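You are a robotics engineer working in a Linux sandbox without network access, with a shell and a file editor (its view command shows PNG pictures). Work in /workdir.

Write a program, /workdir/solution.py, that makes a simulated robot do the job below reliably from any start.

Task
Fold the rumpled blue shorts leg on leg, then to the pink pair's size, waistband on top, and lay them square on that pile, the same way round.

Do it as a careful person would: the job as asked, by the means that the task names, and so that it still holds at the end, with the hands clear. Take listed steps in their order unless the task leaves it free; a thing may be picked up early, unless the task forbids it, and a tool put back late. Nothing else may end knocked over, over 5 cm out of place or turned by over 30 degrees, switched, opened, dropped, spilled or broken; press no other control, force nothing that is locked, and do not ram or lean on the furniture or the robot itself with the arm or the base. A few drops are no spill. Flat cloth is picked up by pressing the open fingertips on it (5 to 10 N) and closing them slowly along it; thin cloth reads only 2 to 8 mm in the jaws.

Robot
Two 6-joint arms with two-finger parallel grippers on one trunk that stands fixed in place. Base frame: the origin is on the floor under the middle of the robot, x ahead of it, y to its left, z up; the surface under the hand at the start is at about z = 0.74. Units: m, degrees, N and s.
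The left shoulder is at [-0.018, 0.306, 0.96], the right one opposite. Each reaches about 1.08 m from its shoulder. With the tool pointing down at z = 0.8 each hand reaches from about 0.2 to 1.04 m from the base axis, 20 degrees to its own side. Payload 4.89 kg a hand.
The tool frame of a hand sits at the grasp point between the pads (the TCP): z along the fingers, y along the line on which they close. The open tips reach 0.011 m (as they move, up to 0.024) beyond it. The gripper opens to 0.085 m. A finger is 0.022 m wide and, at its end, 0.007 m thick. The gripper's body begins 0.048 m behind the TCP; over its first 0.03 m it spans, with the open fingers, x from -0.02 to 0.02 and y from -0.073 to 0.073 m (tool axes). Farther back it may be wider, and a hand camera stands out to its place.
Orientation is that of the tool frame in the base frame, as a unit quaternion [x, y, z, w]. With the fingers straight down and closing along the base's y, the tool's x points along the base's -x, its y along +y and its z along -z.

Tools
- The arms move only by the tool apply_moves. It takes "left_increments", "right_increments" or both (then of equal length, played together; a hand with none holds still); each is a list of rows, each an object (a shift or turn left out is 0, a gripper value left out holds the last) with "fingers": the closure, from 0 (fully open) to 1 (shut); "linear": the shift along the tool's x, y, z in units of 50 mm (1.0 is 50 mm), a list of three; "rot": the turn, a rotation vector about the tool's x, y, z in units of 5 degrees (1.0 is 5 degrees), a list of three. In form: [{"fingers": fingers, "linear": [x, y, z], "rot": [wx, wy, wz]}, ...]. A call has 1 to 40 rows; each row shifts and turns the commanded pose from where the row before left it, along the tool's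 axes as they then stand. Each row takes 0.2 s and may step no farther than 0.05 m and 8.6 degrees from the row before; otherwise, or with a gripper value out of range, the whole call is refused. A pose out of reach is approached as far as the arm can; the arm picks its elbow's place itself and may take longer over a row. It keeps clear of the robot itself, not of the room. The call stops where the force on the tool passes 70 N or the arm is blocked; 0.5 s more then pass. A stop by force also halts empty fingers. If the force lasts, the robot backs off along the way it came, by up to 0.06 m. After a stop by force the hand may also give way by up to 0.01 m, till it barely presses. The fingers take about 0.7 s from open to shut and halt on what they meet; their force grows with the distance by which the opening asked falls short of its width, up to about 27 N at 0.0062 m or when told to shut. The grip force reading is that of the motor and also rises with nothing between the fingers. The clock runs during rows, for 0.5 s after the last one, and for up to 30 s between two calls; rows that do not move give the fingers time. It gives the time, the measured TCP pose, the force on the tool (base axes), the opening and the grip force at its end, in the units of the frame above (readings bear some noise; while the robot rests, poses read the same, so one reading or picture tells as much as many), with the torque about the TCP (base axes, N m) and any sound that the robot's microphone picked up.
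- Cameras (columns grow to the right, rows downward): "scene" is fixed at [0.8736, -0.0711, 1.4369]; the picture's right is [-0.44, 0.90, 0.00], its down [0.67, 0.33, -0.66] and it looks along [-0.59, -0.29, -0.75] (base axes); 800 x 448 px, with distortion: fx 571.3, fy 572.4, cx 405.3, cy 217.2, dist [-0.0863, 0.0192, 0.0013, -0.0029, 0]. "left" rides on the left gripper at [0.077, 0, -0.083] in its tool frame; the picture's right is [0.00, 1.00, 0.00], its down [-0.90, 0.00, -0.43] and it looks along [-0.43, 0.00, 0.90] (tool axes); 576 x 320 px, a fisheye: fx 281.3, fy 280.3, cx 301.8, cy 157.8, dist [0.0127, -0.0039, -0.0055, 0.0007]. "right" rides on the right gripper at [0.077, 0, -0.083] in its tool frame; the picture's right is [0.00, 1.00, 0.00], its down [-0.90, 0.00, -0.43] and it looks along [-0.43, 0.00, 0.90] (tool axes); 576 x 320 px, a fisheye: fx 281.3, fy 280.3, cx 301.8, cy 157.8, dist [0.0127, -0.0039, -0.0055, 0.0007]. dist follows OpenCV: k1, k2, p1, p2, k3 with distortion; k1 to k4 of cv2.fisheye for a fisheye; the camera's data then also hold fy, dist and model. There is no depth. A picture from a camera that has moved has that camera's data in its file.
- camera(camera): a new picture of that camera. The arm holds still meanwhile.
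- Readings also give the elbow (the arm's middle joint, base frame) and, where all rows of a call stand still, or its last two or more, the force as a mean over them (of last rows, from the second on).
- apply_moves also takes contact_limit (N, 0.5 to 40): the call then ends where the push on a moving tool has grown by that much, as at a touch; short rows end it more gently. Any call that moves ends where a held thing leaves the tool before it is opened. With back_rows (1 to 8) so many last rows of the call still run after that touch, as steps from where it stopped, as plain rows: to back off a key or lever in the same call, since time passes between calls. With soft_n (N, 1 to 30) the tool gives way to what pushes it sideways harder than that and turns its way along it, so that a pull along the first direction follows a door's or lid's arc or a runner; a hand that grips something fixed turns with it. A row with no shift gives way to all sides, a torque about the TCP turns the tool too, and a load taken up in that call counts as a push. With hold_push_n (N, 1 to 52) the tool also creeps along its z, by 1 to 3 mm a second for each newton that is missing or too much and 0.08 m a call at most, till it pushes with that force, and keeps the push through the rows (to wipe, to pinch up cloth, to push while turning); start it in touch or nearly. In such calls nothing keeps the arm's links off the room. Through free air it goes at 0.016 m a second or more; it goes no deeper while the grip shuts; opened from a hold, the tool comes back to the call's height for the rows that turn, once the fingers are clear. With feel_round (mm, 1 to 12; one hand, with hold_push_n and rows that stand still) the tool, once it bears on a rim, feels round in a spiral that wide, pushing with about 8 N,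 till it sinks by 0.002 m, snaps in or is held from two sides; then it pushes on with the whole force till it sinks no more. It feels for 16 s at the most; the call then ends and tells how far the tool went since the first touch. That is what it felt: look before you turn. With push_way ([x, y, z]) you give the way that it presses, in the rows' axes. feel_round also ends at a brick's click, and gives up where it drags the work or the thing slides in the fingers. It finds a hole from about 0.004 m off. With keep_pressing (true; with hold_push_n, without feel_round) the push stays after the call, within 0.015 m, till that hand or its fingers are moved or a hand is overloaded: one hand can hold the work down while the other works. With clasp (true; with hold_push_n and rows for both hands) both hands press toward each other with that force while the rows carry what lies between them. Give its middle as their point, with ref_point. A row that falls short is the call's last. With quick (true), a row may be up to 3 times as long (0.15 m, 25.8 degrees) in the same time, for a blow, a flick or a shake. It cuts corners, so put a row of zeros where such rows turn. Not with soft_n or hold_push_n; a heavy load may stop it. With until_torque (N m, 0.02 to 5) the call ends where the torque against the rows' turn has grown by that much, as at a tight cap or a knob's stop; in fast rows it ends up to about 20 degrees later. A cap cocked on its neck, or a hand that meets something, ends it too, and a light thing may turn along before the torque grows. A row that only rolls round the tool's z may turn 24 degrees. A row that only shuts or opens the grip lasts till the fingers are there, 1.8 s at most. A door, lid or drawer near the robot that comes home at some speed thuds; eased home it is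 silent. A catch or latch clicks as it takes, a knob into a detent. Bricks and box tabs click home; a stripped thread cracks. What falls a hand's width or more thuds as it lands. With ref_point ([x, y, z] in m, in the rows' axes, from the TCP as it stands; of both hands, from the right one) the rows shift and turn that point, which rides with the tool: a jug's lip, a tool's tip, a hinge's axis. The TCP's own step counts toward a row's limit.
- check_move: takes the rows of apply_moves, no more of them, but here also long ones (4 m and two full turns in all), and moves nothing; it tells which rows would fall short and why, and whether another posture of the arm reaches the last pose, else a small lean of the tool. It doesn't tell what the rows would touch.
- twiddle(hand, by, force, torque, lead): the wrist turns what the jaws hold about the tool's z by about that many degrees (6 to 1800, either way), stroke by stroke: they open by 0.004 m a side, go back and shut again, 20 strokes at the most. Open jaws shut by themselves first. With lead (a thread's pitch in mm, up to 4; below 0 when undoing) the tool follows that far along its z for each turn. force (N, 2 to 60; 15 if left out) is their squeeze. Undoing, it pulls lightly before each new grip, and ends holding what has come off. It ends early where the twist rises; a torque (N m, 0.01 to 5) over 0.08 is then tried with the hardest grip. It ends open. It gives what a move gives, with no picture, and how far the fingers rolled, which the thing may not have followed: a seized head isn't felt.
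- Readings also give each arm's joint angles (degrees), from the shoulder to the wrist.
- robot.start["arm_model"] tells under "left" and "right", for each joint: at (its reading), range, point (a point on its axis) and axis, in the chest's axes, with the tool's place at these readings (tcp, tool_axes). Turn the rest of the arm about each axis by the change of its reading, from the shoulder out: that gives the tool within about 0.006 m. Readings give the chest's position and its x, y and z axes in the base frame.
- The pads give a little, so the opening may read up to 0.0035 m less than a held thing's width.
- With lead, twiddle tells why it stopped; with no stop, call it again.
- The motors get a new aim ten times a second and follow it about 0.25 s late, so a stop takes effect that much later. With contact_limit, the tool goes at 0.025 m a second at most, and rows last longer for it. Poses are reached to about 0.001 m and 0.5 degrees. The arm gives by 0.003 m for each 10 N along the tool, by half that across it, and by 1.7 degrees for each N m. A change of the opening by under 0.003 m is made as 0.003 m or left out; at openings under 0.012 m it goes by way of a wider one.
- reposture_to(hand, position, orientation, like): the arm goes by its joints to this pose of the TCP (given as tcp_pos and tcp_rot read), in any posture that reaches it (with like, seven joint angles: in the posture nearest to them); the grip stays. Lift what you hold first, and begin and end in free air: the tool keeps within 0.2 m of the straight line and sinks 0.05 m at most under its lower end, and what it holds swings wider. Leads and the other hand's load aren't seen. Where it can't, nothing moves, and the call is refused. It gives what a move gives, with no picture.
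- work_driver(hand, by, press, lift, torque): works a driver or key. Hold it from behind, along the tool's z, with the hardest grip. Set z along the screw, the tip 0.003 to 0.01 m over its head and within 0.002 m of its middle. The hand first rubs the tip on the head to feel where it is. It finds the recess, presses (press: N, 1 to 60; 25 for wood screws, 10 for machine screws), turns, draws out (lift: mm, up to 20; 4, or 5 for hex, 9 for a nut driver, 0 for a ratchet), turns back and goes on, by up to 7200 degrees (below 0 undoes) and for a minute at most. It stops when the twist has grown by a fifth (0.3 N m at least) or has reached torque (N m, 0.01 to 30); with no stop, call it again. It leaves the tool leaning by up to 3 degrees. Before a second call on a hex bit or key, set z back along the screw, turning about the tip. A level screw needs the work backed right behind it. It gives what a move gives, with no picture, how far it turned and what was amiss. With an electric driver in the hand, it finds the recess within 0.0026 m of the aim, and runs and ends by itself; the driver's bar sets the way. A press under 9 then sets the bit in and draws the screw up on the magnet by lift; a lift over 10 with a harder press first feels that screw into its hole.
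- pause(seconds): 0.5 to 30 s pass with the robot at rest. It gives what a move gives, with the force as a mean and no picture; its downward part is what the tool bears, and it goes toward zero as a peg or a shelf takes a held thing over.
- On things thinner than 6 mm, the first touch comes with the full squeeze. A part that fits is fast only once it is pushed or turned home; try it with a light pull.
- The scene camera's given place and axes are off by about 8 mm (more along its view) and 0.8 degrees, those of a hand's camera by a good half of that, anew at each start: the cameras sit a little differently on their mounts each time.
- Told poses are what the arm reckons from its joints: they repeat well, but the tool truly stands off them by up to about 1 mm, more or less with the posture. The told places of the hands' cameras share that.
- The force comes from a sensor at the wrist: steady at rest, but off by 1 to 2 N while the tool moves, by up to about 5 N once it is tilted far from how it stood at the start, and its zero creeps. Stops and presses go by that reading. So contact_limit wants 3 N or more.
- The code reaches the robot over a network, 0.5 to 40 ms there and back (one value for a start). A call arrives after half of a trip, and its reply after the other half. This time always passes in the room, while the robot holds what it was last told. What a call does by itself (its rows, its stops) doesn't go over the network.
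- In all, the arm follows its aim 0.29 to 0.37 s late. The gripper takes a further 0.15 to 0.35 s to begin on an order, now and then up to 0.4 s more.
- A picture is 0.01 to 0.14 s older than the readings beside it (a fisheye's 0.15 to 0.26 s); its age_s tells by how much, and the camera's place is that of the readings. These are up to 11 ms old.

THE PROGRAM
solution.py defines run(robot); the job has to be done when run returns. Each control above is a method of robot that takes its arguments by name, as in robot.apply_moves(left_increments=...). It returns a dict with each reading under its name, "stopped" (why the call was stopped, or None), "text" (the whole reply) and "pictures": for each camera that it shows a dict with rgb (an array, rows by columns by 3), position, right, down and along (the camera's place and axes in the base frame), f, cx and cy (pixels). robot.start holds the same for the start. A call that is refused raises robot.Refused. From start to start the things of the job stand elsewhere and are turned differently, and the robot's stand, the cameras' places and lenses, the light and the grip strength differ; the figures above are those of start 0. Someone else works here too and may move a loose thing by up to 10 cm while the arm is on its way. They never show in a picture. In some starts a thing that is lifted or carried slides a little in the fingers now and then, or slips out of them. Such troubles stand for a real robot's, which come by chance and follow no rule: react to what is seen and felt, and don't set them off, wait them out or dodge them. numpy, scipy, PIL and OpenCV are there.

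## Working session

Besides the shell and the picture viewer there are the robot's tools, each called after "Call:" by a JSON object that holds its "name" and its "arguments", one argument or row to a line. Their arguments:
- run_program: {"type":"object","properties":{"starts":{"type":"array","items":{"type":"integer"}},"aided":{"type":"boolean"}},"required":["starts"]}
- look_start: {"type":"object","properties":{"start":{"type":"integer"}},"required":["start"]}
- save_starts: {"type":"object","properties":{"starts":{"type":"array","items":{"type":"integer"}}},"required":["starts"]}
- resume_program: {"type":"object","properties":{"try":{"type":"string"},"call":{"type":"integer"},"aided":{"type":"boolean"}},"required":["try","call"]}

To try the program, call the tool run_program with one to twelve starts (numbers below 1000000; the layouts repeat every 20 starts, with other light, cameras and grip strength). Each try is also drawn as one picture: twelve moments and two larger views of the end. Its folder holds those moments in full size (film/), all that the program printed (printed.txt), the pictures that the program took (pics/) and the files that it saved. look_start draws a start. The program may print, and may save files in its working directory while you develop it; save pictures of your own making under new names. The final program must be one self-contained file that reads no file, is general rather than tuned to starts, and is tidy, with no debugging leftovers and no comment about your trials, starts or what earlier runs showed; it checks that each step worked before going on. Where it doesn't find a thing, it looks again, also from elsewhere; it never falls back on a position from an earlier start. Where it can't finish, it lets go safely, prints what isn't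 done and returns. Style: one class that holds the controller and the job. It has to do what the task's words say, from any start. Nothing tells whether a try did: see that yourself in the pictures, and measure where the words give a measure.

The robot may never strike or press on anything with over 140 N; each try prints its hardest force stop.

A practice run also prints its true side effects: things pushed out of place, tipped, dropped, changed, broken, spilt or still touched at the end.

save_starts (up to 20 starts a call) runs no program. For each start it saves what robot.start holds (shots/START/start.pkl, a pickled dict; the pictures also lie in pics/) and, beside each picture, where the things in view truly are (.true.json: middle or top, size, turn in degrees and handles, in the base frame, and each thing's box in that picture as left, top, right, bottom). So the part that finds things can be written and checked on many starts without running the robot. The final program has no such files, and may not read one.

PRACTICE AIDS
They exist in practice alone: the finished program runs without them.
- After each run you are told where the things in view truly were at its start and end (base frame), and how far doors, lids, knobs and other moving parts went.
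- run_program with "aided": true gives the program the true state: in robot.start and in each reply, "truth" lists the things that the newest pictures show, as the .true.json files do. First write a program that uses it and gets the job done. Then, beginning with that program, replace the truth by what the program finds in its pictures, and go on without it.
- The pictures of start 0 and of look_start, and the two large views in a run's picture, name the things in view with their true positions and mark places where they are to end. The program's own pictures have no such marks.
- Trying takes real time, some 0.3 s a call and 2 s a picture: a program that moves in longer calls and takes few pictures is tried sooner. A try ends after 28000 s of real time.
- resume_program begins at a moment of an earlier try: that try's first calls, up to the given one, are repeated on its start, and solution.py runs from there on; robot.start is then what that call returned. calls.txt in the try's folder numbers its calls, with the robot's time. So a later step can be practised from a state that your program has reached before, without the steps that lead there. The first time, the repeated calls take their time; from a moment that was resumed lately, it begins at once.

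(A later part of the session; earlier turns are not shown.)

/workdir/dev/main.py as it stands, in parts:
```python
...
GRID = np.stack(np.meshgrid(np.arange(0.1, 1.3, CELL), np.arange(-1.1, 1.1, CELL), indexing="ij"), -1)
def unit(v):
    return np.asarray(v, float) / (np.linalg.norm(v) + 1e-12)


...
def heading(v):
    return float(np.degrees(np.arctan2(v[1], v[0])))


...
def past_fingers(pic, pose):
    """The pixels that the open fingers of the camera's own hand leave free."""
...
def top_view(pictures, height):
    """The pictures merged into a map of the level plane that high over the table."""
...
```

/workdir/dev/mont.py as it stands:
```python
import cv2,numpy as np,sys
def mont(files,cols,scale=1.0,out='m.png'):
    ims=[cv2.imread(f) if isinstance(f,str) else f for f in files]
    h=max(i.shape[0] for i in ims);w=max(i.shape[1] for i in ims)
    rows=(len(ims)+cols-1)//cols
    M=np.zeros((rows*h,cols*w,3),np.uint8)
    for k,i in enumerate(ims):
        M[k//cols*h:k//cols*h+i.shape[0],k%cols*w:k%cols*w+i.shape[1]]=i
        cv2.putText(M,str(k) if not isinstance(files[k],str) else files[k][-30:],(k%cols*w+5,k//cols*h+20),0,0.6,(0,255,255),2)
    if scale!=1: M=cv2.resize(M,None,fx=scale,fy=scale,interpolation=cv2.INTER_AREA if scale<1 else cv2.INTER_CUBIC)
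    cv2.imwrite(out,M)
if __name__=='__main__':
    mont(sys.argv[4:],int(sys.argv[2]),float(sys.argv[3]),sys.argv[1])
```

```bash
cd /workdir && sed -n 420,650p dev/main.py; cat dev/spy.py dev/t_bear.py dev/v.py dev/fake.py
```

```text
            for flip, off, pitch in product((-90, 90), np.arange(-free, free + 1, 30.0), range(-32, 33, 8)):
                yaw = pan(h, xy) + wrap(jaws + flip + off - pan(h, xy))
                height = self.surface(xy) + 0.003 + 0.011 * abs(np.sin(np.radians(pitch)))
                pose = pose_at(xy, height, yaw, pitch * toward(yaw))
                twist = max(abs(yaw - pan(h, xy)), abs(yaw + turn + 25))
                options.append((abs(pitch) + 0.4 * abs(off) + 0.02 * twist + 10 * max(twist - 135, 0) + 1e4 * trespass({h: pose}, self.room).max(), pose))
            choices.append(sorted(options, key=lambda option: option[0])[:14])
        plans = [(dict(zip(grips, poses)), sum(costs)) for costs, poses in (zip(*pair) for pair in product(*choices))]
        return min(((poses, cost + 1e4 * trespass(poses, self.room).max()) for poses, cost in plans), key=lambda plan: plan[1])

    def pinch(self, poses, opening):
        """Presses the open fingertips on the cloth, closes them along it and lifts it a little."""
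        def tips(height):
            return {h: p + [*(shortening(opening) * axes(p)[:, 2] + [0, 0, height]), 0, 0, 0] for h, p in poses.items()}

        self.move([tips(0.1)], opening=opening)
        self.follow([tips(0.03), tips(0.01), tips(0.003), tips(0.0)], 0.2)
        for _ in range(3):
            light = [h for h in poses if self.state[h + "_ft_force"][2] < 3.5]
            if light:
                self.send({h: [{}] * 4 for h in light}, hold_push_n=7)
        widths = [*np.linspace(opening, 0.014, int(opening / 0.008)), 0.0]
        closing = [{"fingers": 1 - b / JAW, "linear": [0, 0, (shortening(b) - shortening(a)) / 0.05]} for a, b in zip(widths, widths[1:])]
        self.send({h: closing + [{}] * 5 + [{"linear": (axes(p)[2] * rise / 0.05).tolist()} for rise in (0.002, 0.002, 0.004, 0.004, 0.008)]
                   for h, p in poses.items()})
        self.tighten(poses)

    def tighten(self, hands):
        """Shuts weak grips anew and checks that there is cloth in them."""
        for _ in range(2):
            weak = [h for h in hands if self.state[h + "_grip_force"] < 12]
            if weak:
                self.send({h: [{"fingers": 1 - (self.state[h + "_grip_width"] + 0.003) / JAW}, {"fingers": 1.0}] for h in weak})
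        if not all(map(self.holds, hands)):
            raise Setback("a hand has no cloth in it")

    def holds(self, hand):
        return 0.0008 < self.state[hand + "_grip_width"] < 0.03

    def carry(self, path, speed=0.18):
        self.move(path, speed)
        if not all(map(self.holds, path[0])):
            raise Setback("the cloth slipped out of a hand")

    def release(self, hands, opening=0.045):
        self.send({h: [{"fingers": 1 - opening / JAW}] for h in hands})
        self.let_go = [self.pose(h)[:2] for h in hands]
        self.move([self.lifted(hands, 0.1)], 0.2)

    def hold(self):
        """What both hands hold, as (middle x, y, height, heading from right to left, span), and a function from such figures to poses."""
        now = {h: self.pose(h) for h in HANDS}
        line, middle = now["left"][:2] - now["right"][:2], (now["left"] + now["right"]) / 2

        def poses(x, y, height, angle, span, tilt=0.0):
            half = span / 2 * toward(tilt)
            return {h: pose_at((x, y) + SIDE[h] * half[0] * toward(angle), height - SIDE[h] * half[1],
                               now[h][3] + wrap(angle - heading(line))) for h in HANDS}

        return np.array([*middle[:2], middle[2] - TABLE, 90 + wrap(heading(line) - 90), np.linalg.norm(line)]), poses

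    def tension(self):
        line = unit(self.pose("left")[:3] - self.pose("right")[:3])
        return np.subtract(self.state["right_ft_force"], self.state["left_ft_force"]) @ line / 2

    # The steps of the job

    def trail(self, hand):
        """Lets the shorts hang free from one hand and draws them out along the table."""
        start = self.pose(hand)
        first, last = (self.middle + [-0.1, SIDE[hand] * y] for y in (-0.18, 0.26))
        self.carry([{hand: pose_at(start[:2], max(start[2] - TABLE, 0.35), start[3])}, {hand: pose_at(first, 0.64, start[3])}], 0.22)
        self.carry([{hand: pose_at(first + 0.1 * (last - first), 0.52, start[3])}, {hand: pose_at(last, 0.04, start[3])}])
        self.release([hand])
        self.let_go = []

    def shake_out(self, shorts, point):
        way = inward(shorts, point)
        plans = [self.plan_pinches({h: (point + 0.022 * way, heading(way) + 90)}, 0.0, 60) for h in HANDS]
        poses, _ = min(plans, key=lambda plan: plan[1])
        hand, = poses
        self.stand_aside(*set(HANDS) - {hand})
        self.pinch(poses, 0.04)
        self.trail(hand)

    def stand_aside(self, hand):
        y = max(self.middle[1] + 0.45, 0.3) if hand == "left" else self.middle[1] - 0.42
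        self.move([{hand: pose_at((0.45, y), 0.4, 0.0)}], opening=JAW)

    def plan_pair(self, grips):
        """Shares two grips out between the hands."""
        plans = []
        for left, right in permutations(grips):
            turn = wrap(90 - heading(left[0] - right[0]))
            if abs(turn) < 125:
                poses, cost = self.plan_pinches({"left": left, "right": right}, turn, 60)
                plans.append((poses, cost + 0.3 * abs(turn)))
        return min(plans, key=lambda plan: plan[1])

    def spread(self, pinches, widest, taut, slack):
        """Lifts the shorts in both hands, stretches them and lays them out toward the robot."""
        self.pinch(pinches, 0.04)
        start, poses = self.hold()
        hang = np.array([max(self.room.near + 0.15, 0.46), self.middle[1], 0.51, 90, start[4]])
        self.carry([poses(*start + (hang - start) * [t, t, rise, t, 1]) for t, rise in ((0.05, 0.2), (0.25, 0.45), (0.5, 0.7), (0.75, 0.9), (1, 1))], 0.22)
        least = self.tension()
        while hang[4] < widest and self.tension() < least + taut:
            hang[4] += 0.01 if self.tension() > least + 0.8 or widest < 0.4 else 0.025
            self.carry([poses(*hang)])
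            least = min(least, self.tension())
        span = min(hang[4] - slack, 0.6)
        end = np.array([self.room.near + 0.06, self.middle[1] - 0.01, 0.012, 90, min(span, 0.54)])
        far = workable(poses(end[0] + 0.52, end[1], 0.47, 90, span), self.room)
        far = np.array([min(far["left"][0], 1.0), end[1], 0.47, 90, span])
        end[0] = max(end[0], 0.32)
        self.carry([poses(*far + (end - far) * [t, t, t, t, t * t]) for t in np.linspace(0, 1, 10)], 0.42)
        self.release(HANDS)

    def open_out(self, shorts):
        """Spreads the shorts by two far-apart corners other than the pair last held."""
        def merit(pair):
            (a, angle_a), (b, angle_b) = pair
            again = len(self.let_go) == 2 and all(distance(self.let_go, p).min() < 0.12 for p in (a, b))
            return distance(a, b) - 0.002 * (max(angle_a, 95) + max(angle_b, 95)) - again

        for pair in sorted(combinations(corners(shorts), 2), key=merit, reverse=True)[:5]:
            poses, cost = self.plan_pair([(p + 0.022 * inward(shorts, p), heading(inward(shorts, p)) + 90) for p, _ in pair])
            if trespass(poses, self.room).max() < 0.008:
                return self.spread(poses, 0.66, 2.5, 0.02)
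        self.shake_out(shorts, min(corners(shorts), key=lambda corner: corner[1])[0])

    def lay_flat(self, waist):
        grips = [(end + 0.022 * unit(waist.middle - end) + 0.012 * waist.down, heading(waist.down)) for end in waist.ends]
        self.spread(self.plan_pair(grips)[0], 0.345, 1.3, 0.0)

    def fold_legs(self, waist, tilt=28.0, steep=28.0):
        """Lifts the shorts by their centre line, so that the legs fall together, and lays them on their side."""
        down = unit(waist.crotch - waist.middle)
        grips = {"left": (waist.crotch - 0.016 * down, heading(down) + 90), "right": (waist.middle + 0.02 * down, heading(down) + 90)}
        self.pinch(self.plan_pinches(grips, 70 - heading(down))[0], 0.045)
        start, poses = self.hold()
        span, way = start[4], toward(-20)
        drop, depth = span * toward(tilt)[1], toward(tilt) @ [0.3, 0.43] + 0.03
        waist_end = np.array([min(self.room.back - 0.12, 0.93), self.home[1] + 0.33])
        end = waist_end + span / 2 * toward(tilt)[0] * toward(70)
        top = np.array([*end - way * depth, depth + 0.01 - drop / 2, 70, span])
        self.carry([poses(*start + (top - start) * [t, t, rise, turn, 1], slope)
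                    for t, rise, turn, slope in ((0, 0.25, 0, tilt), (0, 0.55, 0.1, (tilt + steep) / 2), (0.1, 0.95, 0.3, steep), (0.5, 1, 0.65, steep), (1, 1, 1, tilt))])
        low = poses(*end - way * drop, 0.01 + drop / 2, 70, span, tilt)
        self.carry([poses(*top + [*way * 0.12, -0.12, 0, 0], tilt), low, {**low, "right": low["right"] + [*way * drop, -drop, 0, 0, 0]}], 0.16)
        self.release(HANDS)

    def lay_path(self, centre, span):
        """Holds along which the hanging, folded shorts are laid on a pile there."""
        fold = centre - 0.107 * self.pile.up
        return [(*fold + ahead * self.pile.up, PILE + height, heading(-self.pile.out), span)
                for ahead, height in ((0.285, 0.295), (0.27, 0.255), (0.14, 0.125), (0.0, 0.015))]

    def room_needed(self, span):
        """How far the pile has to come out along the table for both hands to work over it."""
        for shift in np.arange(0.0, 0.25, 0.02):
            fits = True
            for (x, y, height, angle, _), most in zip(self.lay_path(self.pile.centre + [0, shift], span), (45, 45, 35, 25)):
                poses = leaned({h: pose_at((x, y) + SIDE[h] * span / 2 * toward(angle), height, -90) for h in HANDS}, self.room)
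                fits &= trespass(poses, self.room).max() < 0.005 and all(np.linalg.norm(p[4:]) < most for p in poses.values())
            if fits:
                break
        return shift

    def draw_pile(self, by):
        """Slides the pile to the left under the right hand's fingertips."""
        spot = self.pile.centre + [-0.005, 0.045]
        self.move([{"right": pose_at(spot, PILE + 0.08, -90)}], opening=JAW)
        self.follow([{"right": pose_at(spot, PILE - shortening(JAW), -90)}], 0.1)
        self.send({"right": [{}] * 5}, hold_push_n=16)
        count = int(by / 0.014) + 1
        self.send({"right": [{"linear": (axes(self.pose("right"))[1] * (by + 0.008) / count / 0.05).tolist()}] * count}, hold_push_n=16)
        self.move([self.lifted(["right"], 0.1)], 0.2)

    def push_pile_home(self):
        """Pushes the pile back to its place by its side."""
        def tips(centre, gap, height):
            return {"right": pose_at(centre + [-0.009, self.pile.size[1] / 2 + gap], height, -90, (0, -25))}

        self.move([tips(self.pile.centre, 0.045, 0.12)], opening=JAW)
        self.follow([tips(self.pile.centre, 0.045, 0.001)], 0.15)
        self.follow([tips(self.home, 0.011, 0.001)], 0.06)
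        self.follow([tips(self.home, 0.05, 0.01), tips(self.home, 0.06, 0.15)], 0.2)
        self.pile.centre = self.home

    def fold_grips(self, shorts, strip):
        def edge_point(origin, length, side):
            points = shorts.outline[((shorts.outline - shorts.centre) @ strip.out * side > 0) & (np.abs(distance(shorts.outline, origin) - length) < 0.012)]
            return points.mean(0)

        inner, outer = edge_point(strip.waist_in, 0.268, -1), edge_point(strip.waist_out, 0.285, 1)
        line = unit(outer - inner)
        return {"left": (inner + 0.035 * line, heading(line) + 90), "right": (outer - 0.03 * line, heading(line) + 90)}

    def fold_onto_pile(self, shorts, strip):
        """Lifts the shorts across the hips, so that they fold to size, and lays them on the pile, waistband on top."""
        grips = self.fold_grips(shorts, strip)
        line = grips["left"][0] - grips["right"][0]
        self.see_pile(self.pile.centre)
        shift = self.room_needed(np.linalg.norm(line) + 0.012)
        if shift:
            self.draw_pile(shift)
            self.see_pile(self.pile.centre + [0, shift])
        self.pinch(self.plan_pinches(grips, wrap(heading(-self.pile.out) - heading(line)))[0], 0.065)
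        start, poses = self.hold()
        top, *rest = self.lay_path(self.pile.centre, start[4] + 0.012)
        self.carry([poses(*start + (top - start) * [t, t, rise, turn, rise])
                    for t, rise, turn in ((0, 0.4, 0), (0, 0.85, 0), (0.05, 1, 0.3), (0.3, 1, 0.6), (0.7, 1, 0.9), (1, 1, 1))], 0.16)
        self.carry([poses(*hold) for hold in rest], 0.12)
        self.release(HANDS, 0.05)
        self.stand_aside("left")
        if shift:
            self.push_pile_home()

    def recover(self):
        holding = [h for h in HANDS if self.holds(h)]
        self.move([self.lifted(HANDS, 0.05)], 0.2)
        if len(holding) == 1 and self.pose(holding[0])[2] > TABLE + 0.15:
            self.stand_aside(*set(HANDS) - set(holding))
            self.trail(*holding)
        else:
            self.release(HANDS)
        self.let_go = []

# ======== development only
import time as _t, traceback as _tb
class Spy:
    def __init__(s,robot):
        s.r=robot;s.start=robot.start;s.Refused=robot.Refused;s.n=0;s.t0=_t.time();s.f=open('log.txt','w',buffering=1);s.truth=None;s.things={};s.t=0
        s.tr(robot.start);global SPY;SPY=s
    def tr(s,st):
        for o in st.get('truth') or []:
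            s.things[o['name']]=o
            if o['name']=='blue shorts':
                s.truth=o;print('    T',o.get('own_corners'),o.get('neck'),o.get('lies_open'),'top',o.get('top_z'),o.get('corners'),file=s.f)
    def __getattr__(s,name):
        def call(**k):
            st=getattr(s.r,name)(**k);s.n+=1;s.t=st.get('time',s.t)
            o={a:(len(b) if a.endswith('ments') else b) for a,b in k.items() if b is not False}
            o=' '.join(f"{a.replace('_increments','')}={b}" for a,b in o.items())
            extra=[l[:200] for l in st['text'].split('\n') if any(w in l for w in('reach','stopped','sound','short','slip','clear','heard','meet')) and not l.startswith('tru')]
            if name=='camera': print(f'[{s.n}] camera {o}',file=s.f)
            else: print(f"[{s.n} t={s.t:.0f} r={_t.time()-s.t0:.0f}] {o}",*[f"| {h[0]} {np.round(st[h+'_tcp_pos'],3).tolist()} F{st[h+'_ft_force']} w{st[h+'_grip_width']*1000:.1f} g{st[h+'_grip_force']:.0f}" for h in HANDS if h+'_increments' in k],*['!!'+e for e in extra],file=s.f)
            s.tr(st);return st
        return call
def note(*a): print('  #',*a,file=SPY.f)
_tv=top_view
def top_view(p,h):
    global VIEW;VIEW=_tv(p,h);return VIEW
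def show(job,tag,shape=None,pts=(),lines=(),box=None):
    v=VIEW;im=np.clip(v.rgb*(170/max(np.percentile(v.rgb[...,1][v.seen],85),1)),0,255).astype(np.uint8)[::-1,::-1,::-1].copy()
    H,W=im.shape[:2];px=lambda p:(int(round(W-1-(p[1]-GRID[0,0,1])/CELL)),int(round(H-1-(p[0]-GRID[0,0,0])/CELL)))
    if shape:
        for p in shape.outline[::4]: im[px(p)[::-1]]=(255,255,255)
    for l in lines: cv2.polylines(im,[np.array([px(p) for p in l])],True,(0,255,255),1)
    t=SPY.truth
    if t and 'own_corners' in t:
        for n,p in zip(['H','H','W','W','n'],t['own_corners']+[t['neck']]): cv2.circle(im,px(p),2,(0,0,255),-1);cv2.putText(im,n,px(p),0,.4,(0,0,255),1)
    for p in pts: cv2.circle(im,px(p),4,(0,255,0),1)
    c,r=box or (job.middle,.37);a,b=px(c+r);n=int(2*r/CELL)
    im=np.pad(im,((200,200),(200,200),(0,0)))[b+200:b+200+n,a+200:a+200+n].copy()
    cv2.putText(im,f'{SPY.n} {tag}',(3,n-5),0,.45,(0,255,255),1)
    cv2.imwrite(f'v{SPY.n:03d}_{tag.split()[0]}.png',im)
STARTS= [(0.5545, -0.0814), (0.5577, 0.0542), (0.5438, 0.1358), (0.56, 0.0202), (0.5437, 0.1365), (0.4737, 0.0186), (0.5667, 0.3462), (0.537, 0.1614), (0.6899, 0.2535), (0.6615, 0.2617), (0.5109, 0.2304), (0.5601, 0.0247), (0.5593, 0.254), (0.649, 0.2517), (0.5972, 0.0573), (0.6639, 0.2889), (0.4735, -0.0262), (0.5506, 0.105), (0.5186, 0.2129), (0.5595, -0.0428)]
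def run(robot):
    robot=Spy(robot);j=ShortsFolder(robot);j.get_bearings()
    c=np.array(robot.things['folded pink shorts']['centre'][:2]);r=j.room
    note('pile',(j.pile.centre-c).round(4),j.pile.size.round(3),round(heading(j.pile.up),1),round(heading(j.pile.out),1),'room',np.round([r.near-c[0],r.back-c[0],r.side-c[1],r.left-c[1]],3),'shift',j.room_needed(.215),'t',robot.t)
    note({h:(m*1000).round(1).tolist() for h,m in j.mounts.items()})
    show(j,'room',lines=[[(r.near,r.side),(r.back,r.side),(r.back,r.left),(r.near,r.left)]],box=(j.middle-[0,.1],.62))
import cv2,glob,sys,numpy as np
d=glob.glob(f'runs/{sys.argv[1]}*')[0]
ims=[cv2.imread(f) for f in sorted(glob.glob(d+'/v*.png'))]
ims=[cv2.resize(i,None,fx=320/i.shape[0],fy=320/i.shape[0],interpolation=cv2.INTER_AREA if i.shape[0]>320 else cv2.INTER_CUBIC) for i in ims]
ims+=[cv2.resize(cv2.imread(f),(571,320),interpolation=cv2.INTER_AREA)[:,80:420] for f in sorted(glob.glob(d+'/pics/*scene.png')) if '000_' not in f]
rows=[[]]
for i in ims:
    if sum(k.shape[1] for k in rows[-1])+i.shape[1]>1500: rows.append([])
    rows[-1].append(i)
rows=[np.hstack(r) for r in rows];W=max(r.shape[1] for r in rows)
cv2.imwrite('dev/m1.png',np.vstack([np.pad(r,((0,0),(0,W-r.shape[1]),(0,0))) for r in rows]))
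if len(sys.argv)>2:
  for l in open(d+'/log.txt'):
    if not l.startswith('    T') and 'camera' not in l: print(l.rstrip()[:260].replace(', ',','))
"""dry run: kinematic fake robot to catch exceptions"""
import sys,pickle,json,os;sys.path.insert(0,'/workdir');os.chdir('/tmp')
import numpy as np,solution as S
from scipy.spatial.transform import Rotation as Rot
import cv2
class Fake:
    class Refused(Exception): pass
    def __init__(s,i):
        s.start=pickle.load(open(f'/workdir/shots/{i}/start.pkl','rb'));s.st=dict(s.start);s.st['text']=''
        s.start['truth']=sum([json.load(open(f'/workdir/shots/{i}/pics/000_{c}.true.json'))['things'] for c in('scene','left','right')],[])
        px,py=[o for o in s.start['truth'] if 'pink s' in o['name']][0]['centre'][:2];s.M=np.array([max(px-.18,.36),py+.5]);s.k=0
    def pause(s,seconds): return s.st
    def apply_moves(s,**k):
        for h in S.HANDS:
            p=np.array(s.st[h+'_tcp_pos']);R=Rot.from_quat(s.st[h+'_tcp_rot'])
            for r in k.get(h+'_increments',[]):
                m=3 if k.get('quick') else 1
                assert np.linalg.norm(r.get('linear',0))<=m and np.linalg.norm(r.get('rot',0))<=1.72*m
                p=p+R.apply(r.get('linear',[0,0,0]))*.05;R=R*Rot.from_rotvec(np.array(r.get('rot',[0,0,0]))*5,degrees=True)
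                if 'fingers' in r: assert 0<=r['fingers']<=1;s.st[h+'_grip_width']=max(.085*(1-r['fingers']),.004)
                if S.extension(h,p,R.as_matrix())>.815: print('reach',h,p.round(2))
            s.st[h+'_tcp_pos']=p.tolist();s.st[h+'_tcp_rot']=R.as_quat().tolist();s.st[h+'_mean force']=[0,0,0]
        return s.st
    def camera(s,camera):
        p=np.array(s.st[camera+'_tcp_pos']);R=Rot.from_quat(s.st[camera+'_tcp_rot']).as_matrix()
        pic=dict(s.start['pictures'][camera],position=p+R@[.077,0,-.083],right=R[:,1],down=R@[-.9,0,-.43],along=R@[-.43,0,.9])
        P=s.M+np.array([[.47,.29],[.47,-.29],[0,-.185],[0,.185]]);im=np.full((320,576,3),(200,160,100),np.uint8)
        cv2.fillPoly(im,[S.project(pic,np.c_[P,[.74]*4])[0].astype(np.int32)],(70,110,160));pic['rgb']=im;s.k+=1
        if s.k<8: P[2]=P[3]
        return dict(s.st,pictures={camera:pic},truth=[dict(name='blue shorts',own_corners=np.c_[P,[.74]*4].tolist(),neck=[*s.M,.74],lies_open=.9)])
for i in sys.argv[1:]: print(i);S.run(Fake(int(i)))
```

Call:
{"name": "run_program", "arguments": {
  "starts": [0,2,5,6,7,13,16,18],
  "aided": true
}}

```text
start 0: the program ran to its end; ended at 19 s after 23 calls; force stops 0; side effects: none; picture: runs/024_start0/film.png
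truly, at the start (base frame, m): blue shorts middle [0.58, -0.301, 0.762], its own corners (two of the hem, then the upper outer ends) [[0.577, -0.32, 0.741], [0.613, -0.212, 0.741], [0.501, -0.314, 0.778], [0.668, -0.246, 0.741]], the middle of its top edge [0.614, -0.246, 0.741], 28% lying open; white miniature middle [0.569, 0.107, 0.768], turned -84.0 degrees; teal miniature middle [0.505, 0.107, 0.768], turned -86.0 degrees; orange miniature middle [0.633, 0.107, 0.768], turned -95.0 degrees; folded pink shorts middle [0.522, -0.766, 0.764], turned -89.0 degrees; red miniature middle [0.569, 0.171, 0.768], turned -89.0 degrees; purple miniature middle [0.505, 0.171, 0.768], turned -91.0 degrees; folded grey shorts middle [0.504, -0.781, 0.748], turned -91.0 degrees; blue miniature middle [0.633, 0.171, 0.768], turned -87.0 degrees; ribboned lid middle [0.402, 0.17, 0.769], turned 0.0 degrees; pink miniature middle [0.569, 0.235, 0.768], turned -94.0 degrees; yellow miniature middle [0.505, 0.235, 0.768], turned -96.0 degrees; green miniature middle [0.633, 0.235, 0.768], turned -92.0 degrees
truly, at the end (base frame, m): blue shorts middle [0.58, -0.301, 0.762], its own corners (two of the hem, then the upper outer ends) [[0.577, -0.32, 0.741], [0.613, -0.212, 0.741], [0.501, -0.314, 0.778], [0.668, -0.246, 0.741]], the middle of its top edge [0.614, -0.246, 0.741], 28% lying open; folded pink shorts middle [0.522, -0.766, 0.764], turned -89.0 degrees; folded grey shorts middle [0.504, -0.781, 0.748], turned -91.0 degrees

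start 2: the program ran to its end; ended at 18 s after 23 calls; force stops 0; side effects: none; picture: runs/024_start2/film.png
truly, at the start (base frame, m): blue shorts middle [0.498, -0.071, 0.762], its own corners (two of the hem, then the upper outer ends) [[0.49, -0.089, 0.741], [0.55, 0.008, 0.741], [0.418, -0.067, 0.778], [0.595, -0.037, 0.741]], the middle of its top edge [0.542, -0.026, 0.741], 28% lying open; white miniature middle [0.519, 0.307, 0.768], turned -84.0 degrees; orange miniature middle [0.583, 0.307, 0.768], turned -95.0 degrees; teal miniature middle [0.455, 0.307, 0.768], turned -86.0 degrees; folded pink shorts middle [0.472, -0.566, 0.764], turned -89.0 degrees; red miniature middle [0.519, 0.371, 0.768], turned -89.0 degrees; blue miniature middle [0.583, 0.371, 0.768], turned -87.0 degrees; purple miniature middle [0.455, 0.371, 0.768], turned -91.0 degrees; folded grey shorts middle [0.454, -0.58, 0.748], turned -91.0 degrees; ribboned lid middle [0.352, 0.37, 0.769], turned 0.0 degrees; pink miniature middle [0.519, 0.435, 0.768], turned -94.0 degrees; green miniature middle [0.583, 0.435, 0.768], turned -92.0 degrees; yellow miniature middle [0.455, 0.435, 0.768], turned -96.0 degrees
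truly, at the end (base frame, m): blue shorts middle [0.498, -0.071, 0.762], its own corners (two of the hem, then the upper outer ends) [[0.49, -0.089, 0.741], [0.55, 0.008, 0.741], [0.418, -0.067, 0.778], [0.595, -0.037, 0.741]], the middle of its top edge [0.542, -0.026, 0.741], 28% lying open; folded pink shorts middle [0.472, -0.566, 0.764], turned -89.0 degrees; folded grey shorts middle [0.454, -0.58, 0.748], turned -91.0 degrees

start 5: the program ran to its end; ended at 22 s after 23 calls; force stops 0; side effects: none; picture: runs/024_start5/film.png
truly, at the start (base frame, m): blue shorts middle [0.63, -0.298, 0.762], its own corners (two of the hem, then the upper outer ends) [[0.623, -0.317, 0.741], [0.678, -0.217, 0.741], [0.55, -0.298, 0.778], [0.726, -0.259, 0.741]], the middle of its top edge [0.672, -0.25, 0.741], 28% lying open; folded pink shorts middle [0.572, -0.716, 0.764], turned -89.0 degrees; folded grey shorts middle [0.554, -0.731, 0.748], turned -91.0 degrees; teal miniature middle [0.555, 0.157, 0.768], turned -86.0 degrees; ribboned lid middle [0.452, 0.22, 0.769], turned 0.0 degrees; white miniature middle [0.619, 0.157, 0.768], turned -84.0 degrees; purple miniature middle [0.555, 0.221, 0.768], turned -91.0 degrees; red miniature middle [0.619, 0.221, 0.768], turned -89.0 degrees; orange miniature middle [0.683, 0.157, 0.768], turned -95.0 degrees; yellow miniature middle [0.555, 0.285, 0.768], turned -96.0 degrees; blue miniature middle [0.683, 0.221, 0.768], turned -87.0 degrees
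truly, at the end (base frame, m): blue shorts middle [0.63, -0.298, 0.762], its own corners (two of the hem, then the upper outer ends) [[0.623, -0.317, 0.741], [0.678, -0.217, 0.741], [0.55, -0.298, 0.778], [0.726, -0.259, 0.741]], the middle of its top edge [0.672, -0.25, 0.741], 28% lying open; folded pink shorts middle [0.572, -0.716, 0.764], turned -89.0 degrees; folded grey shorts middle [0.554, -0.731, 0.748], turned -91.0 degrees

start 6: the program ran to its end; ended at 17 s after 23 calls; force stops 0; side effects: none; picture: runs/024_start6/film.png
truly, at the start (base frame, m): blue shorts middle [0.515, 0.039, 0.762], its own corners (two of the hem, then the upper outer ends) [[0.511, 0.02, 0.741], [0.554, 0.125, 0.741], [0.436, 0.031, 0.778], [0.606, 0.088, 0.741]], the middle of its top edge [0.552, 0.091, 0.741], 28% lying open; orange miniature middle [0.533, 0.507, 0.768], turned -95.0 degrees; white miniature middle [0.469, 0.507, 0.768], turned -84.0 degrees; blue miniature middle [0.533, 0.571, 0.768], turned -87.0 degrees; teal miniature middle [0.405, 0.507, 0.768], turned -86.0 degrees; red miniature middle [0.469, 0.571, 0.768], turned -89.0 degrees; folded pink shorts middle [0.422, -0.366, 0.764], turned -89.0 degrees; purple miniature middle [0.405, 0.571, 0.768], turned -91.0 degrees; green miniature middle [0.533, 0.635, 0.768], turned -92.0 degrees; folded grey shorts middle [0.404, -0.381, 0.748], turned -91.0 degrees; pink miniature middle [0.469, 0.635, 0.768], turned -94.0 degrees
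truly, at the end (base frame, m): blue shorts middle [0.515, 0.039, 0.762], its own corners (two of the hem, then the upper outer ends) [[0.511, 0.02, 0.741], [0.554, 0.125, 0.741], [0.436, 0.031, 0.778], [0.606, 0.088, 0.741]], the middle of its top edge [0.552, 0.091, 0.741], 28% lying open; folded pink shorts middle [0.422, -0.366, 0.764], turned -89.0 degrees; folded grey shorts middle [0.404, -0.381, 0.748], turned -91.0 degrees

start 7: the program ran to its end; ended at 17 s after 23 calls; force stops 0; side effects: none; picture: runs/024_start7/film.png
truly, at the start (base frame, m): blue shorts middle [0.664, 0.021, 0.762], its own corners (two of the hem, then the upper outer ends) [[0.653, 0.005, 0.741], [0.731, 0.088, 0.741], [0.587, 0.042, 0.778], [0.767, 0.034, 0.741]], the middle of its top edge [0.717, 0.056, 0.741], 28% lying open; folded pink shorts middle [0.622, -0.466, 0.764], turned -89.0 degrees; folded grey shorts middle [0.604, -0.481, 0.748], turned -91.0 degrees; teal miniature middle [0.605, 0.407, 0.768], turned -86.0 degrees; white miniature middle [0.669, 0.407, 0.768], turned -84.0 degrees; ribboned lid middle [0.502, 0.47, 0.769], turned 0.0 degrees; orange miniature middle [0.733, 0.407, 0.768], turned -95.0 degrees; purple miniature middle [0.605, 0.471, 0.768], turned -91.0 degrees
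truly, at the end (base frame, m): blue shorts middle [0.664, 0.021, 0.762], its own corners (two of the hem, then the upper outer ends) [[0.653, 0.005, 0.741], [0.731, 0.088, 0.741], [0.587, 0.042, 0.778], [0.767, 0.034, 0.741]], the middle of its top edge [0.717, 0.056, 0.741], 28% lying open; folded pink shorts middle [0.622, -0.466, 0.764], turned -89.0 degrees; folded grey shorts middle [0.604, -0.481, 0.748], turned -91.0 degrees

start 13: the program ran to its end; ended at 16 s after 23 calls; force stops 0; side effects: none; picture: runs/024_start13/film.png
truly, at the start (base frame, m): blue shorts middle [0.526, 0.079, 0.762], its own corners (two of the hem, then the upper outer ends) [[0.52, 0.06, 0.741], [0.573, 0.16, 0.741], [0.446, 0.079, 0.778], [0.622, 0.118, 0.741]], the middle of its top edge [0.568, 0.127, 0.741], 28% lying open; orange miniature middle [0.583, 0.457, 0.768], turned -95.0 degrees; white miniature middle [0.519, 0.457, 0.768], turned -84.0 degrees; blue miniature middle [0.583, 0.521, 0.768], turned -87.0 degrees; teal miniature middle [0.455, 0.457, 0.768], turned -86.0 degrees; folded pink shorts middle [0.472, -0.416, 0.764], turned -89.0 degrees; red miniature middle [0.519, 0.521, 0.768], turned -89.0 degrees; folded grey shorts middle [0.454, -0.431, 0.748], turned -91.0 degrees; purple miniature middle [0.455, 0.521, 0.768], turned -91.0 degrees; green miniature middle [0.583, 0.585, 0.768], turned -92.0 degrees
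truly, at the end (base frame, m): blue shorts middle [0.526, 0.079, 0.762], its own corners (two of the hem, then the upper outer ends) [[0.52, 0.06, 0.741], [0.573, 0.16, 0.741], [0.446, 0.079, 0.778], [0.622, 0.118, 0.741]], the middle of its top edge [0.568, 0.127, 0.741], 28% lying open; folded pink shorts middle [0.472, -0.416, 0.764], turned -89.0 degrees; folded grey shorts middle [0.454, -0.431, 0.748], turned -91.0 degrees

start 16: the program ran to its end; ended at 20 s after 23 calls; force stops 0; side effects: none; picture: runs/024_start16/film.png
truly, at the start (base frame, m): blue shorts middle [0.469, -0.177, 0.762], its own corners (two of the hem, then the upper outer ends) [[0.468, -0.197, 0.741], [0.495, -0.086, 0.741], [0.392, -0.197, 0.778], [0.552, -0.115, 0.741]], the middle of its top edge [0.498, -0.12, 0.741], 28% lying open; folded pink shorts middle [0.422, -0.666, 0.764], turned -89.0 degrees; folded grey shorts middle [0.404, -0.68, 0.748], turned -91.0 degrees; white miniature middle [0.469, 0.207, 0.768], turned -84.0 degrees; orange miniature middle [0.533, 0.207, 0.768], turned -95.0 degrees; teal miniature middle [0.405, 0.207, 0.768], turned -86.0 degrees
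truly, at the end (base frame, m): blue shorts middle [0.469, -0.177, 0.762], its own corners (two of the hem, then the upper outer ends) [[0.468, -0.197, 0.741], [0.495, -0.086, 0.741], [0.392, -0.197, 0.778], [0.552, -0.115, 0.741]], the middle of its top edge [0.498, -0.12, 0.741], 28% lying open; folded pink shorts middle [0.422, -0.666, 0.764], turned -89.0 degrees; folded grey shorts middle [0.404, -0.68, 0.748], turned -91.0 degrees

start 18: the program ran to its end; ended at 18 s after 23 calls; force stops 0; side effects: none; picture: runs/024_start18/film.png
truly, at the start (base frame, m): blue shorts middle [0.738, 0.023, 0.762], its own corners (two of the hem, then the upper outer ends) [[0.735, 0.004, 0.741], [0.773, 0.111, 0.741], [0.659, 0.011, 0.778], [0.827, 0.077, 0.741]], the middle of its top edge [0.773, 0.077, 0.741], 28% lying open; folded pink shorts middle [0.722, -0.466, 0.764], turned -89.0 degrees; folded grey shorts middle [0.704, -0.481, 0.748], turned -91.0 degrees; ribboned lid middle [0.602, 0.47, 0.769], turned 0.0 degrees; teal miniature middle [0.705, 0.407, 0.768], turned -86.0 degrees
truly, at the end (base frame, m): blue shorts middle [0.738, 0.023, 0.762], its own corners (two of the hem, then the upper outer ends) [[0.735, 0.004, 0.741], [0.773, 0.111, 0.741], [0.659, 0.011, 0.778], [0.827, 0.077, 0.741]], the middle of its top edge [0.773, 0.077, 0.741], 28% lying open; folded pink shorts middle [0.722, -0.466, 0.764], turned -89.0 degrees; folded grey shorts middle [0.704, -0.481, 0.748], turned -91.0 degrees
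```

```bash
cd /workdir && for d in runs/024*; do echo $d; grep -E '#|!!' $d/log.txt | cut -c1-260; done; python3 dev/mont.py dev/m1.png 4 0.55 runs/024*/v*room.png
```

```text
runs/024_start0
  # pile [-0.      0.0073] [0.27  0.304] 0.6 -89.4 room [-0.222  0.466 -0.169  0.868] shift 0.24 t 18.9
  # {'left': [-6.8, 8.7, 3.5, -0.6, -6.5, -1.9], 'right': [-3.4, 5.0, 0.7, -1.4, 4.0, 4.2]}
runs/024_start13
  # pile [0.    0.005] [0.268 0.306] -0.0 -90.0 room [-0.228  0.474 -0.173  0.87 ] shift 0.0 t 15.9
  # {'left': [10.1, 12.2, 2.6, -0.9, 5.7, 2.2], 'right': [-4.0, -2.0, -0.3, 0.4, 0.0, 0.8]}
runs/024_start16
  # pile [-0.002  0.007] [0.268 0.302] -0.0 -90.0 room [-0.222  0.47  -0.169  0.868] shift 0.1 t 20.1
  # {'left': [3.6, -0.7, -0.2, 0.5, -2.6, -0.2], 'right': [-7.2, -8.2, -0.8, -2.8, 0.3, 1.2]}
runs/024_start18
  # pile [-0.003  0.008] [0.262 0.296] -0.0 -90.0 room [-0.224  0.468 -0.165  0.868] shift 0.16 t 17.6
  # {'left': [2.6, 1.0, -0.0, -1.1, 0.0, 0.7], 'right': [1.7, -4.6, -4.9, 3.2, -5.8, 5.6]}
runs/024_start2
  # pile [-0.001  0.005] [0.27  0.306] -0.0 -90.0 room [-0.228  0.58  -0.173  0.87 ] shift 0.02 t 17.7
  # {'left': [2.1, 9.9, 1.9, 0.6, -4.0, -0.4], 'right': [-4.2, 1.5, 1.2, -2.7, 0.6, 1.3]}
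runs/024_start5
  # pile [-0.002  0.008] [0.264 0.3  ] -0.0 -90.0 room [-0.22   0.46  -0.167  0.854] shift 0.24 t 22.1
  # {'left': [-8.9, 2.9, 1.3, -2.5, -1.7, -0.2], 'right': [3.9, -6.9, -2.3, 3.6, 3.1, 2.2]}
runs/024_start6
  # pile [-0.002  0.01 ] [0.26  0.292] -0.0 -90.0 room [-0.222  0.468 -0.161  0.845] shift 0.04 t 17.1
  # {'left': [-2.6, -3.1, -0.9, 0.7, -1.2, 0.8], 'right': [3.6, -1.8, 3.8, 1.0, -3.5, 2.0]}
runs/024_start7
  # pile [-0.0013  0.008 ] [0.264 0.297] 0.7 -89.3 room [-0.224  0.462 -0.165  0.872] shift 0.04 t 17.3
  # {'left': [-2.0, 1.3, 0.4, 2.0, 2.0, 1.1], 'right': [6.5, 0.9, -0.3, 9.6, 1.2, 2.8]}
```

View /workdir/dev/m1.png

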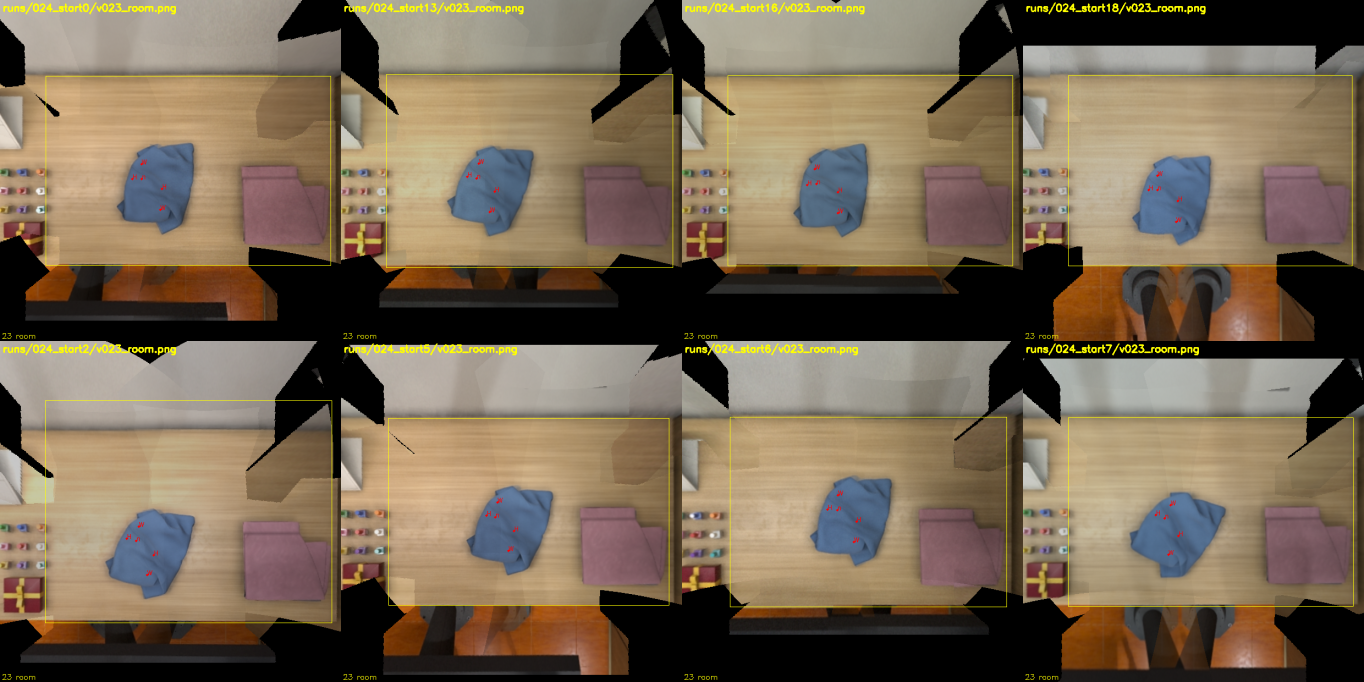

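```bash
cd /workdir && ls runs/024_start2/pics | head -40; cat runs/024_start2/pics/023_right.json 2>/dev/null | head -30; cat dev/geo.py; cat dev/mont.py
```

```text
000_left.json
000_left.png
000_right.json
000_right.png
000_scene.json
000_scene.png
003_left.json
003_left.png
004_right.json
004_right.png
008_left.json
008_left.png
009_right.json
009_right.png
012_left.json
012_left.png
013_right.json
013_right.png
017_left.json
017_left.png
018_right.json
018_right.png
021_left.json
021_left.png
022_right.json
022_right.png
026_right.json
026_right.png
import numpy as np,cv2,json,pickle
def project(pic,P):
    d=np.asarray(P,float)-np.asarray(pic['position'])
    x=d@np.asarray(pic['right']);y=d@np.asarray(pic['down']);z=d@np.asarray(pic['along'])
    k=np.asarray(pic.get('dist',[0]*5))
    if pic.get('model')=='fisheye':
        r=np.hypot(x,y)+1e-12;t=np.arctan2(r,z);t2=t*t
        td=t*(1+t2*(k[0]+t2*(k[1]+t2*(k[2]+t2*k[3]))))
        a,b=x/r*td,y/r*td;ok=t<1.05
    else:
        ok=z>0.05;z=np.where(ok,z,1);a0,b0=x/z,y/z;r2=a0*a0+b0*b0
        g=1+r2*(k[0]+r2*(k[1]+r2*k[4]))
        a=a0*g+2*k[2]*a0*b0+k[3]*(r2+2*a0*a0);b=b0*g+k[2]*(r2+2*b0*b0)+2*k[3]*a0*b0
        ok&=r2<1.2
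    u=pic['f']*a+pic['cx'];v=pic.get('fy',pic['f'])*b+pic['cy']
    h,w=pic['rgb'].shape[:2]
    return u,v,ok&(u>=0)&(u<=w-1)&(v>=0)&(v<=h-1)
def ortho(pic,x0,x1,y0,y1,z,res=0.001):
    # up = +x, left = +y
    xs=np.arange(x1,x0,-res);ys=np.arange(y1,y0,-res)
    X,Y=np.meshgrid(xs,ys,indexing='ij')
    u,v,ok=project(pic,np.stack([X,Y,np.full_like(X,z)],-1))
    im=cv2.remap(pic['rgb'],u.astype(np.float32),v.astype(np.float32),cv2.INTER_CUBIC)
    im[~ok]=0
    return im
def grid(im,x0,x1,y0,y1,res=0.001,step=0.1):
    im=im.copy()
    for x in np.arange(np.ceil(x0/step)*step,x1,step):
        r=int(round((x1-x)/res));im[min(r,im.shape[0]-1),::4]=255;cv2.putText(im,f'{x:.2f}',(2,r-2),0,0.4,(255,255,0),1)
    for y in np.arange(np.ceil(y0/step)*step,y1,step):
        c=int(round((y1-y)/res));im[::4,min(c,im.shape[1]-1)]=255;cv2.putText(im,f'{y:.2f}',(c+2,12),0,0.4,(255,255,0),1)
    return im
def load(png):
    p=json.load(open(png[:-4]+'.json'));p['rgb']=cv2.imread(png)[:,:,::-1].copy();return p
def save(f,im): cv2.imwrite(f,np.ascontiguousarray(im[:,:,::-1]))
import cv2,numpy as np,sys
def mont(files,cols,scale=1.0,out='m.png'):
    ims=[cv2.imread(f) if isinstance(f,str) else f for f in files]
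    h=max(i.shape[0] for i in ims);w=max(i.shape[1] for i in ims)
    rows=(len(ims)+cols-1)//cols
    M=np.zeros((rows*h,cols*w,3),np.uint8)
    for k,i in enumerate(ims):
        M[k//cols*h:k//cols*h+i.shape[0],k%cols*w:k%cols*w+i.shape[1]]=i
        cv2.putText(M,str(k) if not isinstance(files[k],str) else files[k][-30:],(k%cols*w+5,k//cols*h+20),0,0.6,(0,255,255),2)
    if scale!=1: M=cv2.resize(M,None,fx=scale,fy=scale,interpolation=cv2.INTER_AREA if scale<1 else cv2.INTER_CUBIC)
    cv2.imwrite(out,M)
if __name__=='__main__':
    mont(sys.argv[4:],int(sys.argv[2]),float(sys.argv[3]),sys.argv[1])
```

```bash
cd /workdir && cat > dev/off.py <<'E'
"""offline: load run pictures as main.py picture objects"""
import sys,json,glob,re,ast,cv2,numpy as np
sys.path.insert(0,'/workdir/dev')
import main as M
from types import SimpleNamespace as NS
from scipy.spatial.transform import Rotation as Rot
def mounts(d):
    for l in open(d+'/log.txt'):
        if l.startswith("  # {'left'"): return {h:np.array(v)/1000 for h,v in ast.literal_eval(l[4:]).items()}
    return {h:np.zeros(6) for h in M.HANDS}
def load(f):
    p=NS(**json.load(open(f[:-4]+'.json')));p.rgb=cv2.imread(f)[:,:,::-1].copy()
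    m=mounts(f.split('/pics')[0])['left' if 'left' in f else 'right']
    told=np.column_stack([p.right,p.down,p.along])
    C=np.array([[0,-.9,-.43],[1,0,0],[0,-.43,.9]]);C/=np.linalg.norm(C,axis=0)
    R=told@C.T;tip=np.array(p.position)-R@M.CAMERA
    _,_,z,w=Rot.from_matrix(R*[-1,1,-1]).as_quat()
    pose=np.array([*tip,2*M.heading((w,z)),*M.unit(R[:2,2])*np.degrees(np.arccos(min(-R[2,2],1)))])
    p.axes=told@Rot.from_rotvec(m[:3]).as_matrix();p.position=np.array(p.position)+told@m[3:];p.free=M.past_fingers(p,pose)
    return p
def pics(d): return [f for f in sorted(glob.glob(d+'/pics/*.png')) if 'scene' not in f and '/000_' not in f]
def crop(a,c,r):
    i=((np.array(c)-M.GRID[0,0])/M.CELL).round().astype(int);n=int(r/M.CELL)
    a=np.pad(a,[(300,300),(300,300)]+[(0,0)]*(a.ndim-2))
    return a[i[0]+300-n:i[0]+300+n,i[1]+300-n:i[1]+300+n][::-1,::-1]
PILES={0:(.522,-.766),1:(.422,-.566),4:(.422,-.566),17:(.422,-.566),2:(.472,-.566),3:(.522,-.666),5:(.572,-.716),6:(.422,-.366),7:(.622,-.466),8:(.622,-.466),9:(.572,-.416),10:(.572,-.416),11:(.572,-.666),12:(.522,-.466),15:(.522,-.466),13:(.472,-.416),14:(.422,-.616),16:(.422,-.666),18:(.722,-.466),19:(.472,-.666)}
def pile(d): return np.array(PILES[int(d.split('start')[1].split('_')[0])%20])
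E
cat > /tmp/a.py <<'E'
import sys;sys.path.insert(0,'/workdir/dev')
from off import *
from mont import mont
ims=[]
for s in (2,6,18,13):
    d=f'runs/024_start{s}';P=pics(d);c=pile(d)
    v=M.top_view([load(P[-1])],.028)
    print(s,'pink',np.median(v.cold[v.pink]).round(2),np.median(v.magenta[v.pink]).round(2),load(P[-1]).position.round(3),load(P[-1]).f)
    g=lambda a:cv2.cvtColor(np.clip(a,0,255).astype(np.uint8),cv2.COLOR_GRAY2BGR)
    ims+=[np.clip(crop(v.rgb,c,.2)*1.4,0,255).astype(np.uint8)[...,::-1].copy(),g(crop(v.magenta,c,.2)*300+100),g(crop(v.pink,c,.2)*255)]
    v=M.top_view([load(f) for f in P[-5:-1]],0)
    lane=np.abs(M.GRID[0,:,1]-c[1]-.5)<.25;xs=M.GRID[:,0,0]-c[0]
    sel=np.where((xs>.42)&(xs<.6))[0][::5]
    print(xs[sel].round(2));print(np.median(v.cold[sel][:,lane],1).round(2))
mont(ims,6,1.2,'dev/m1.png')
E
python3 /tmp/a.py
```

```text
2 pink -0.21 0.41 [ 0.461 -0.484  1.238] 281.3
[0.42 0.43 0.44 0.45 0.46 0.47 0.48 0.49 0.5  0.51 0.52 0.53 0.54 0.55
 0.56 0.57 0.58 0.59]
[-0.41 -0.4  -0.41 -0.44 -0.45 -0.36 -0.13 -0.1  -0.11 -0.11 -0.1  -0.1
 -0.1  -0.1  -0.1  -0.1  -0.09 -0.09]
6 pink -0.26 0.36 [ 0.414 -0.271  1.236] 281.3
[0.42 0.43 0.44 0.45 0.46 0.47 0.48 0.49 0.5  0.51 0.52 0.53 0.54 0.55
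 0.56 0.57 0.58 0.59]
[-0.45 -0.45 -0.46 -0.48 -0.46 -0.39 -0.11 -0.08 -0.08 -0.08 -0.08 -0.07
 -0.07 -0.07 -0.07 -0.07 -0.07 -0.06]
18 pink -0.18 0.36 [ 0.708 -0.377  1.233] 281.3
[0.42 0.43 0.44 0.45 0.46 0.47 0.48 0.49 0.5  0.51 0.52 0.53 0.54 0.55
 0.56 0.57]
[-0.37 -0.38 -0.39 -0.4  -0.35 -0.17 -0.02 -0.02 -0.03 -0.02 -0.02 -0.02
 -0.02 -0.02 -0.02 -0.02]
13 pink -0.25 0.33 [ 0.462 -0.331  1.239] 281.3
[0.42 0.43 0.44 0.45 0.46 0.47 0.48 0.49 0.5  0.51 0.52 0.53 0.54 0.55
 0.56 0.57 0.58 0.59]
[-0.48 -0.48 -0.49 -0.51 -0.52 -0.44 -0.19 -0.13 -0.13 -0.13 -0.13 -0.13
 -0.12 -0.12 -0.12 -0.12 -0.12 -0.12]
```

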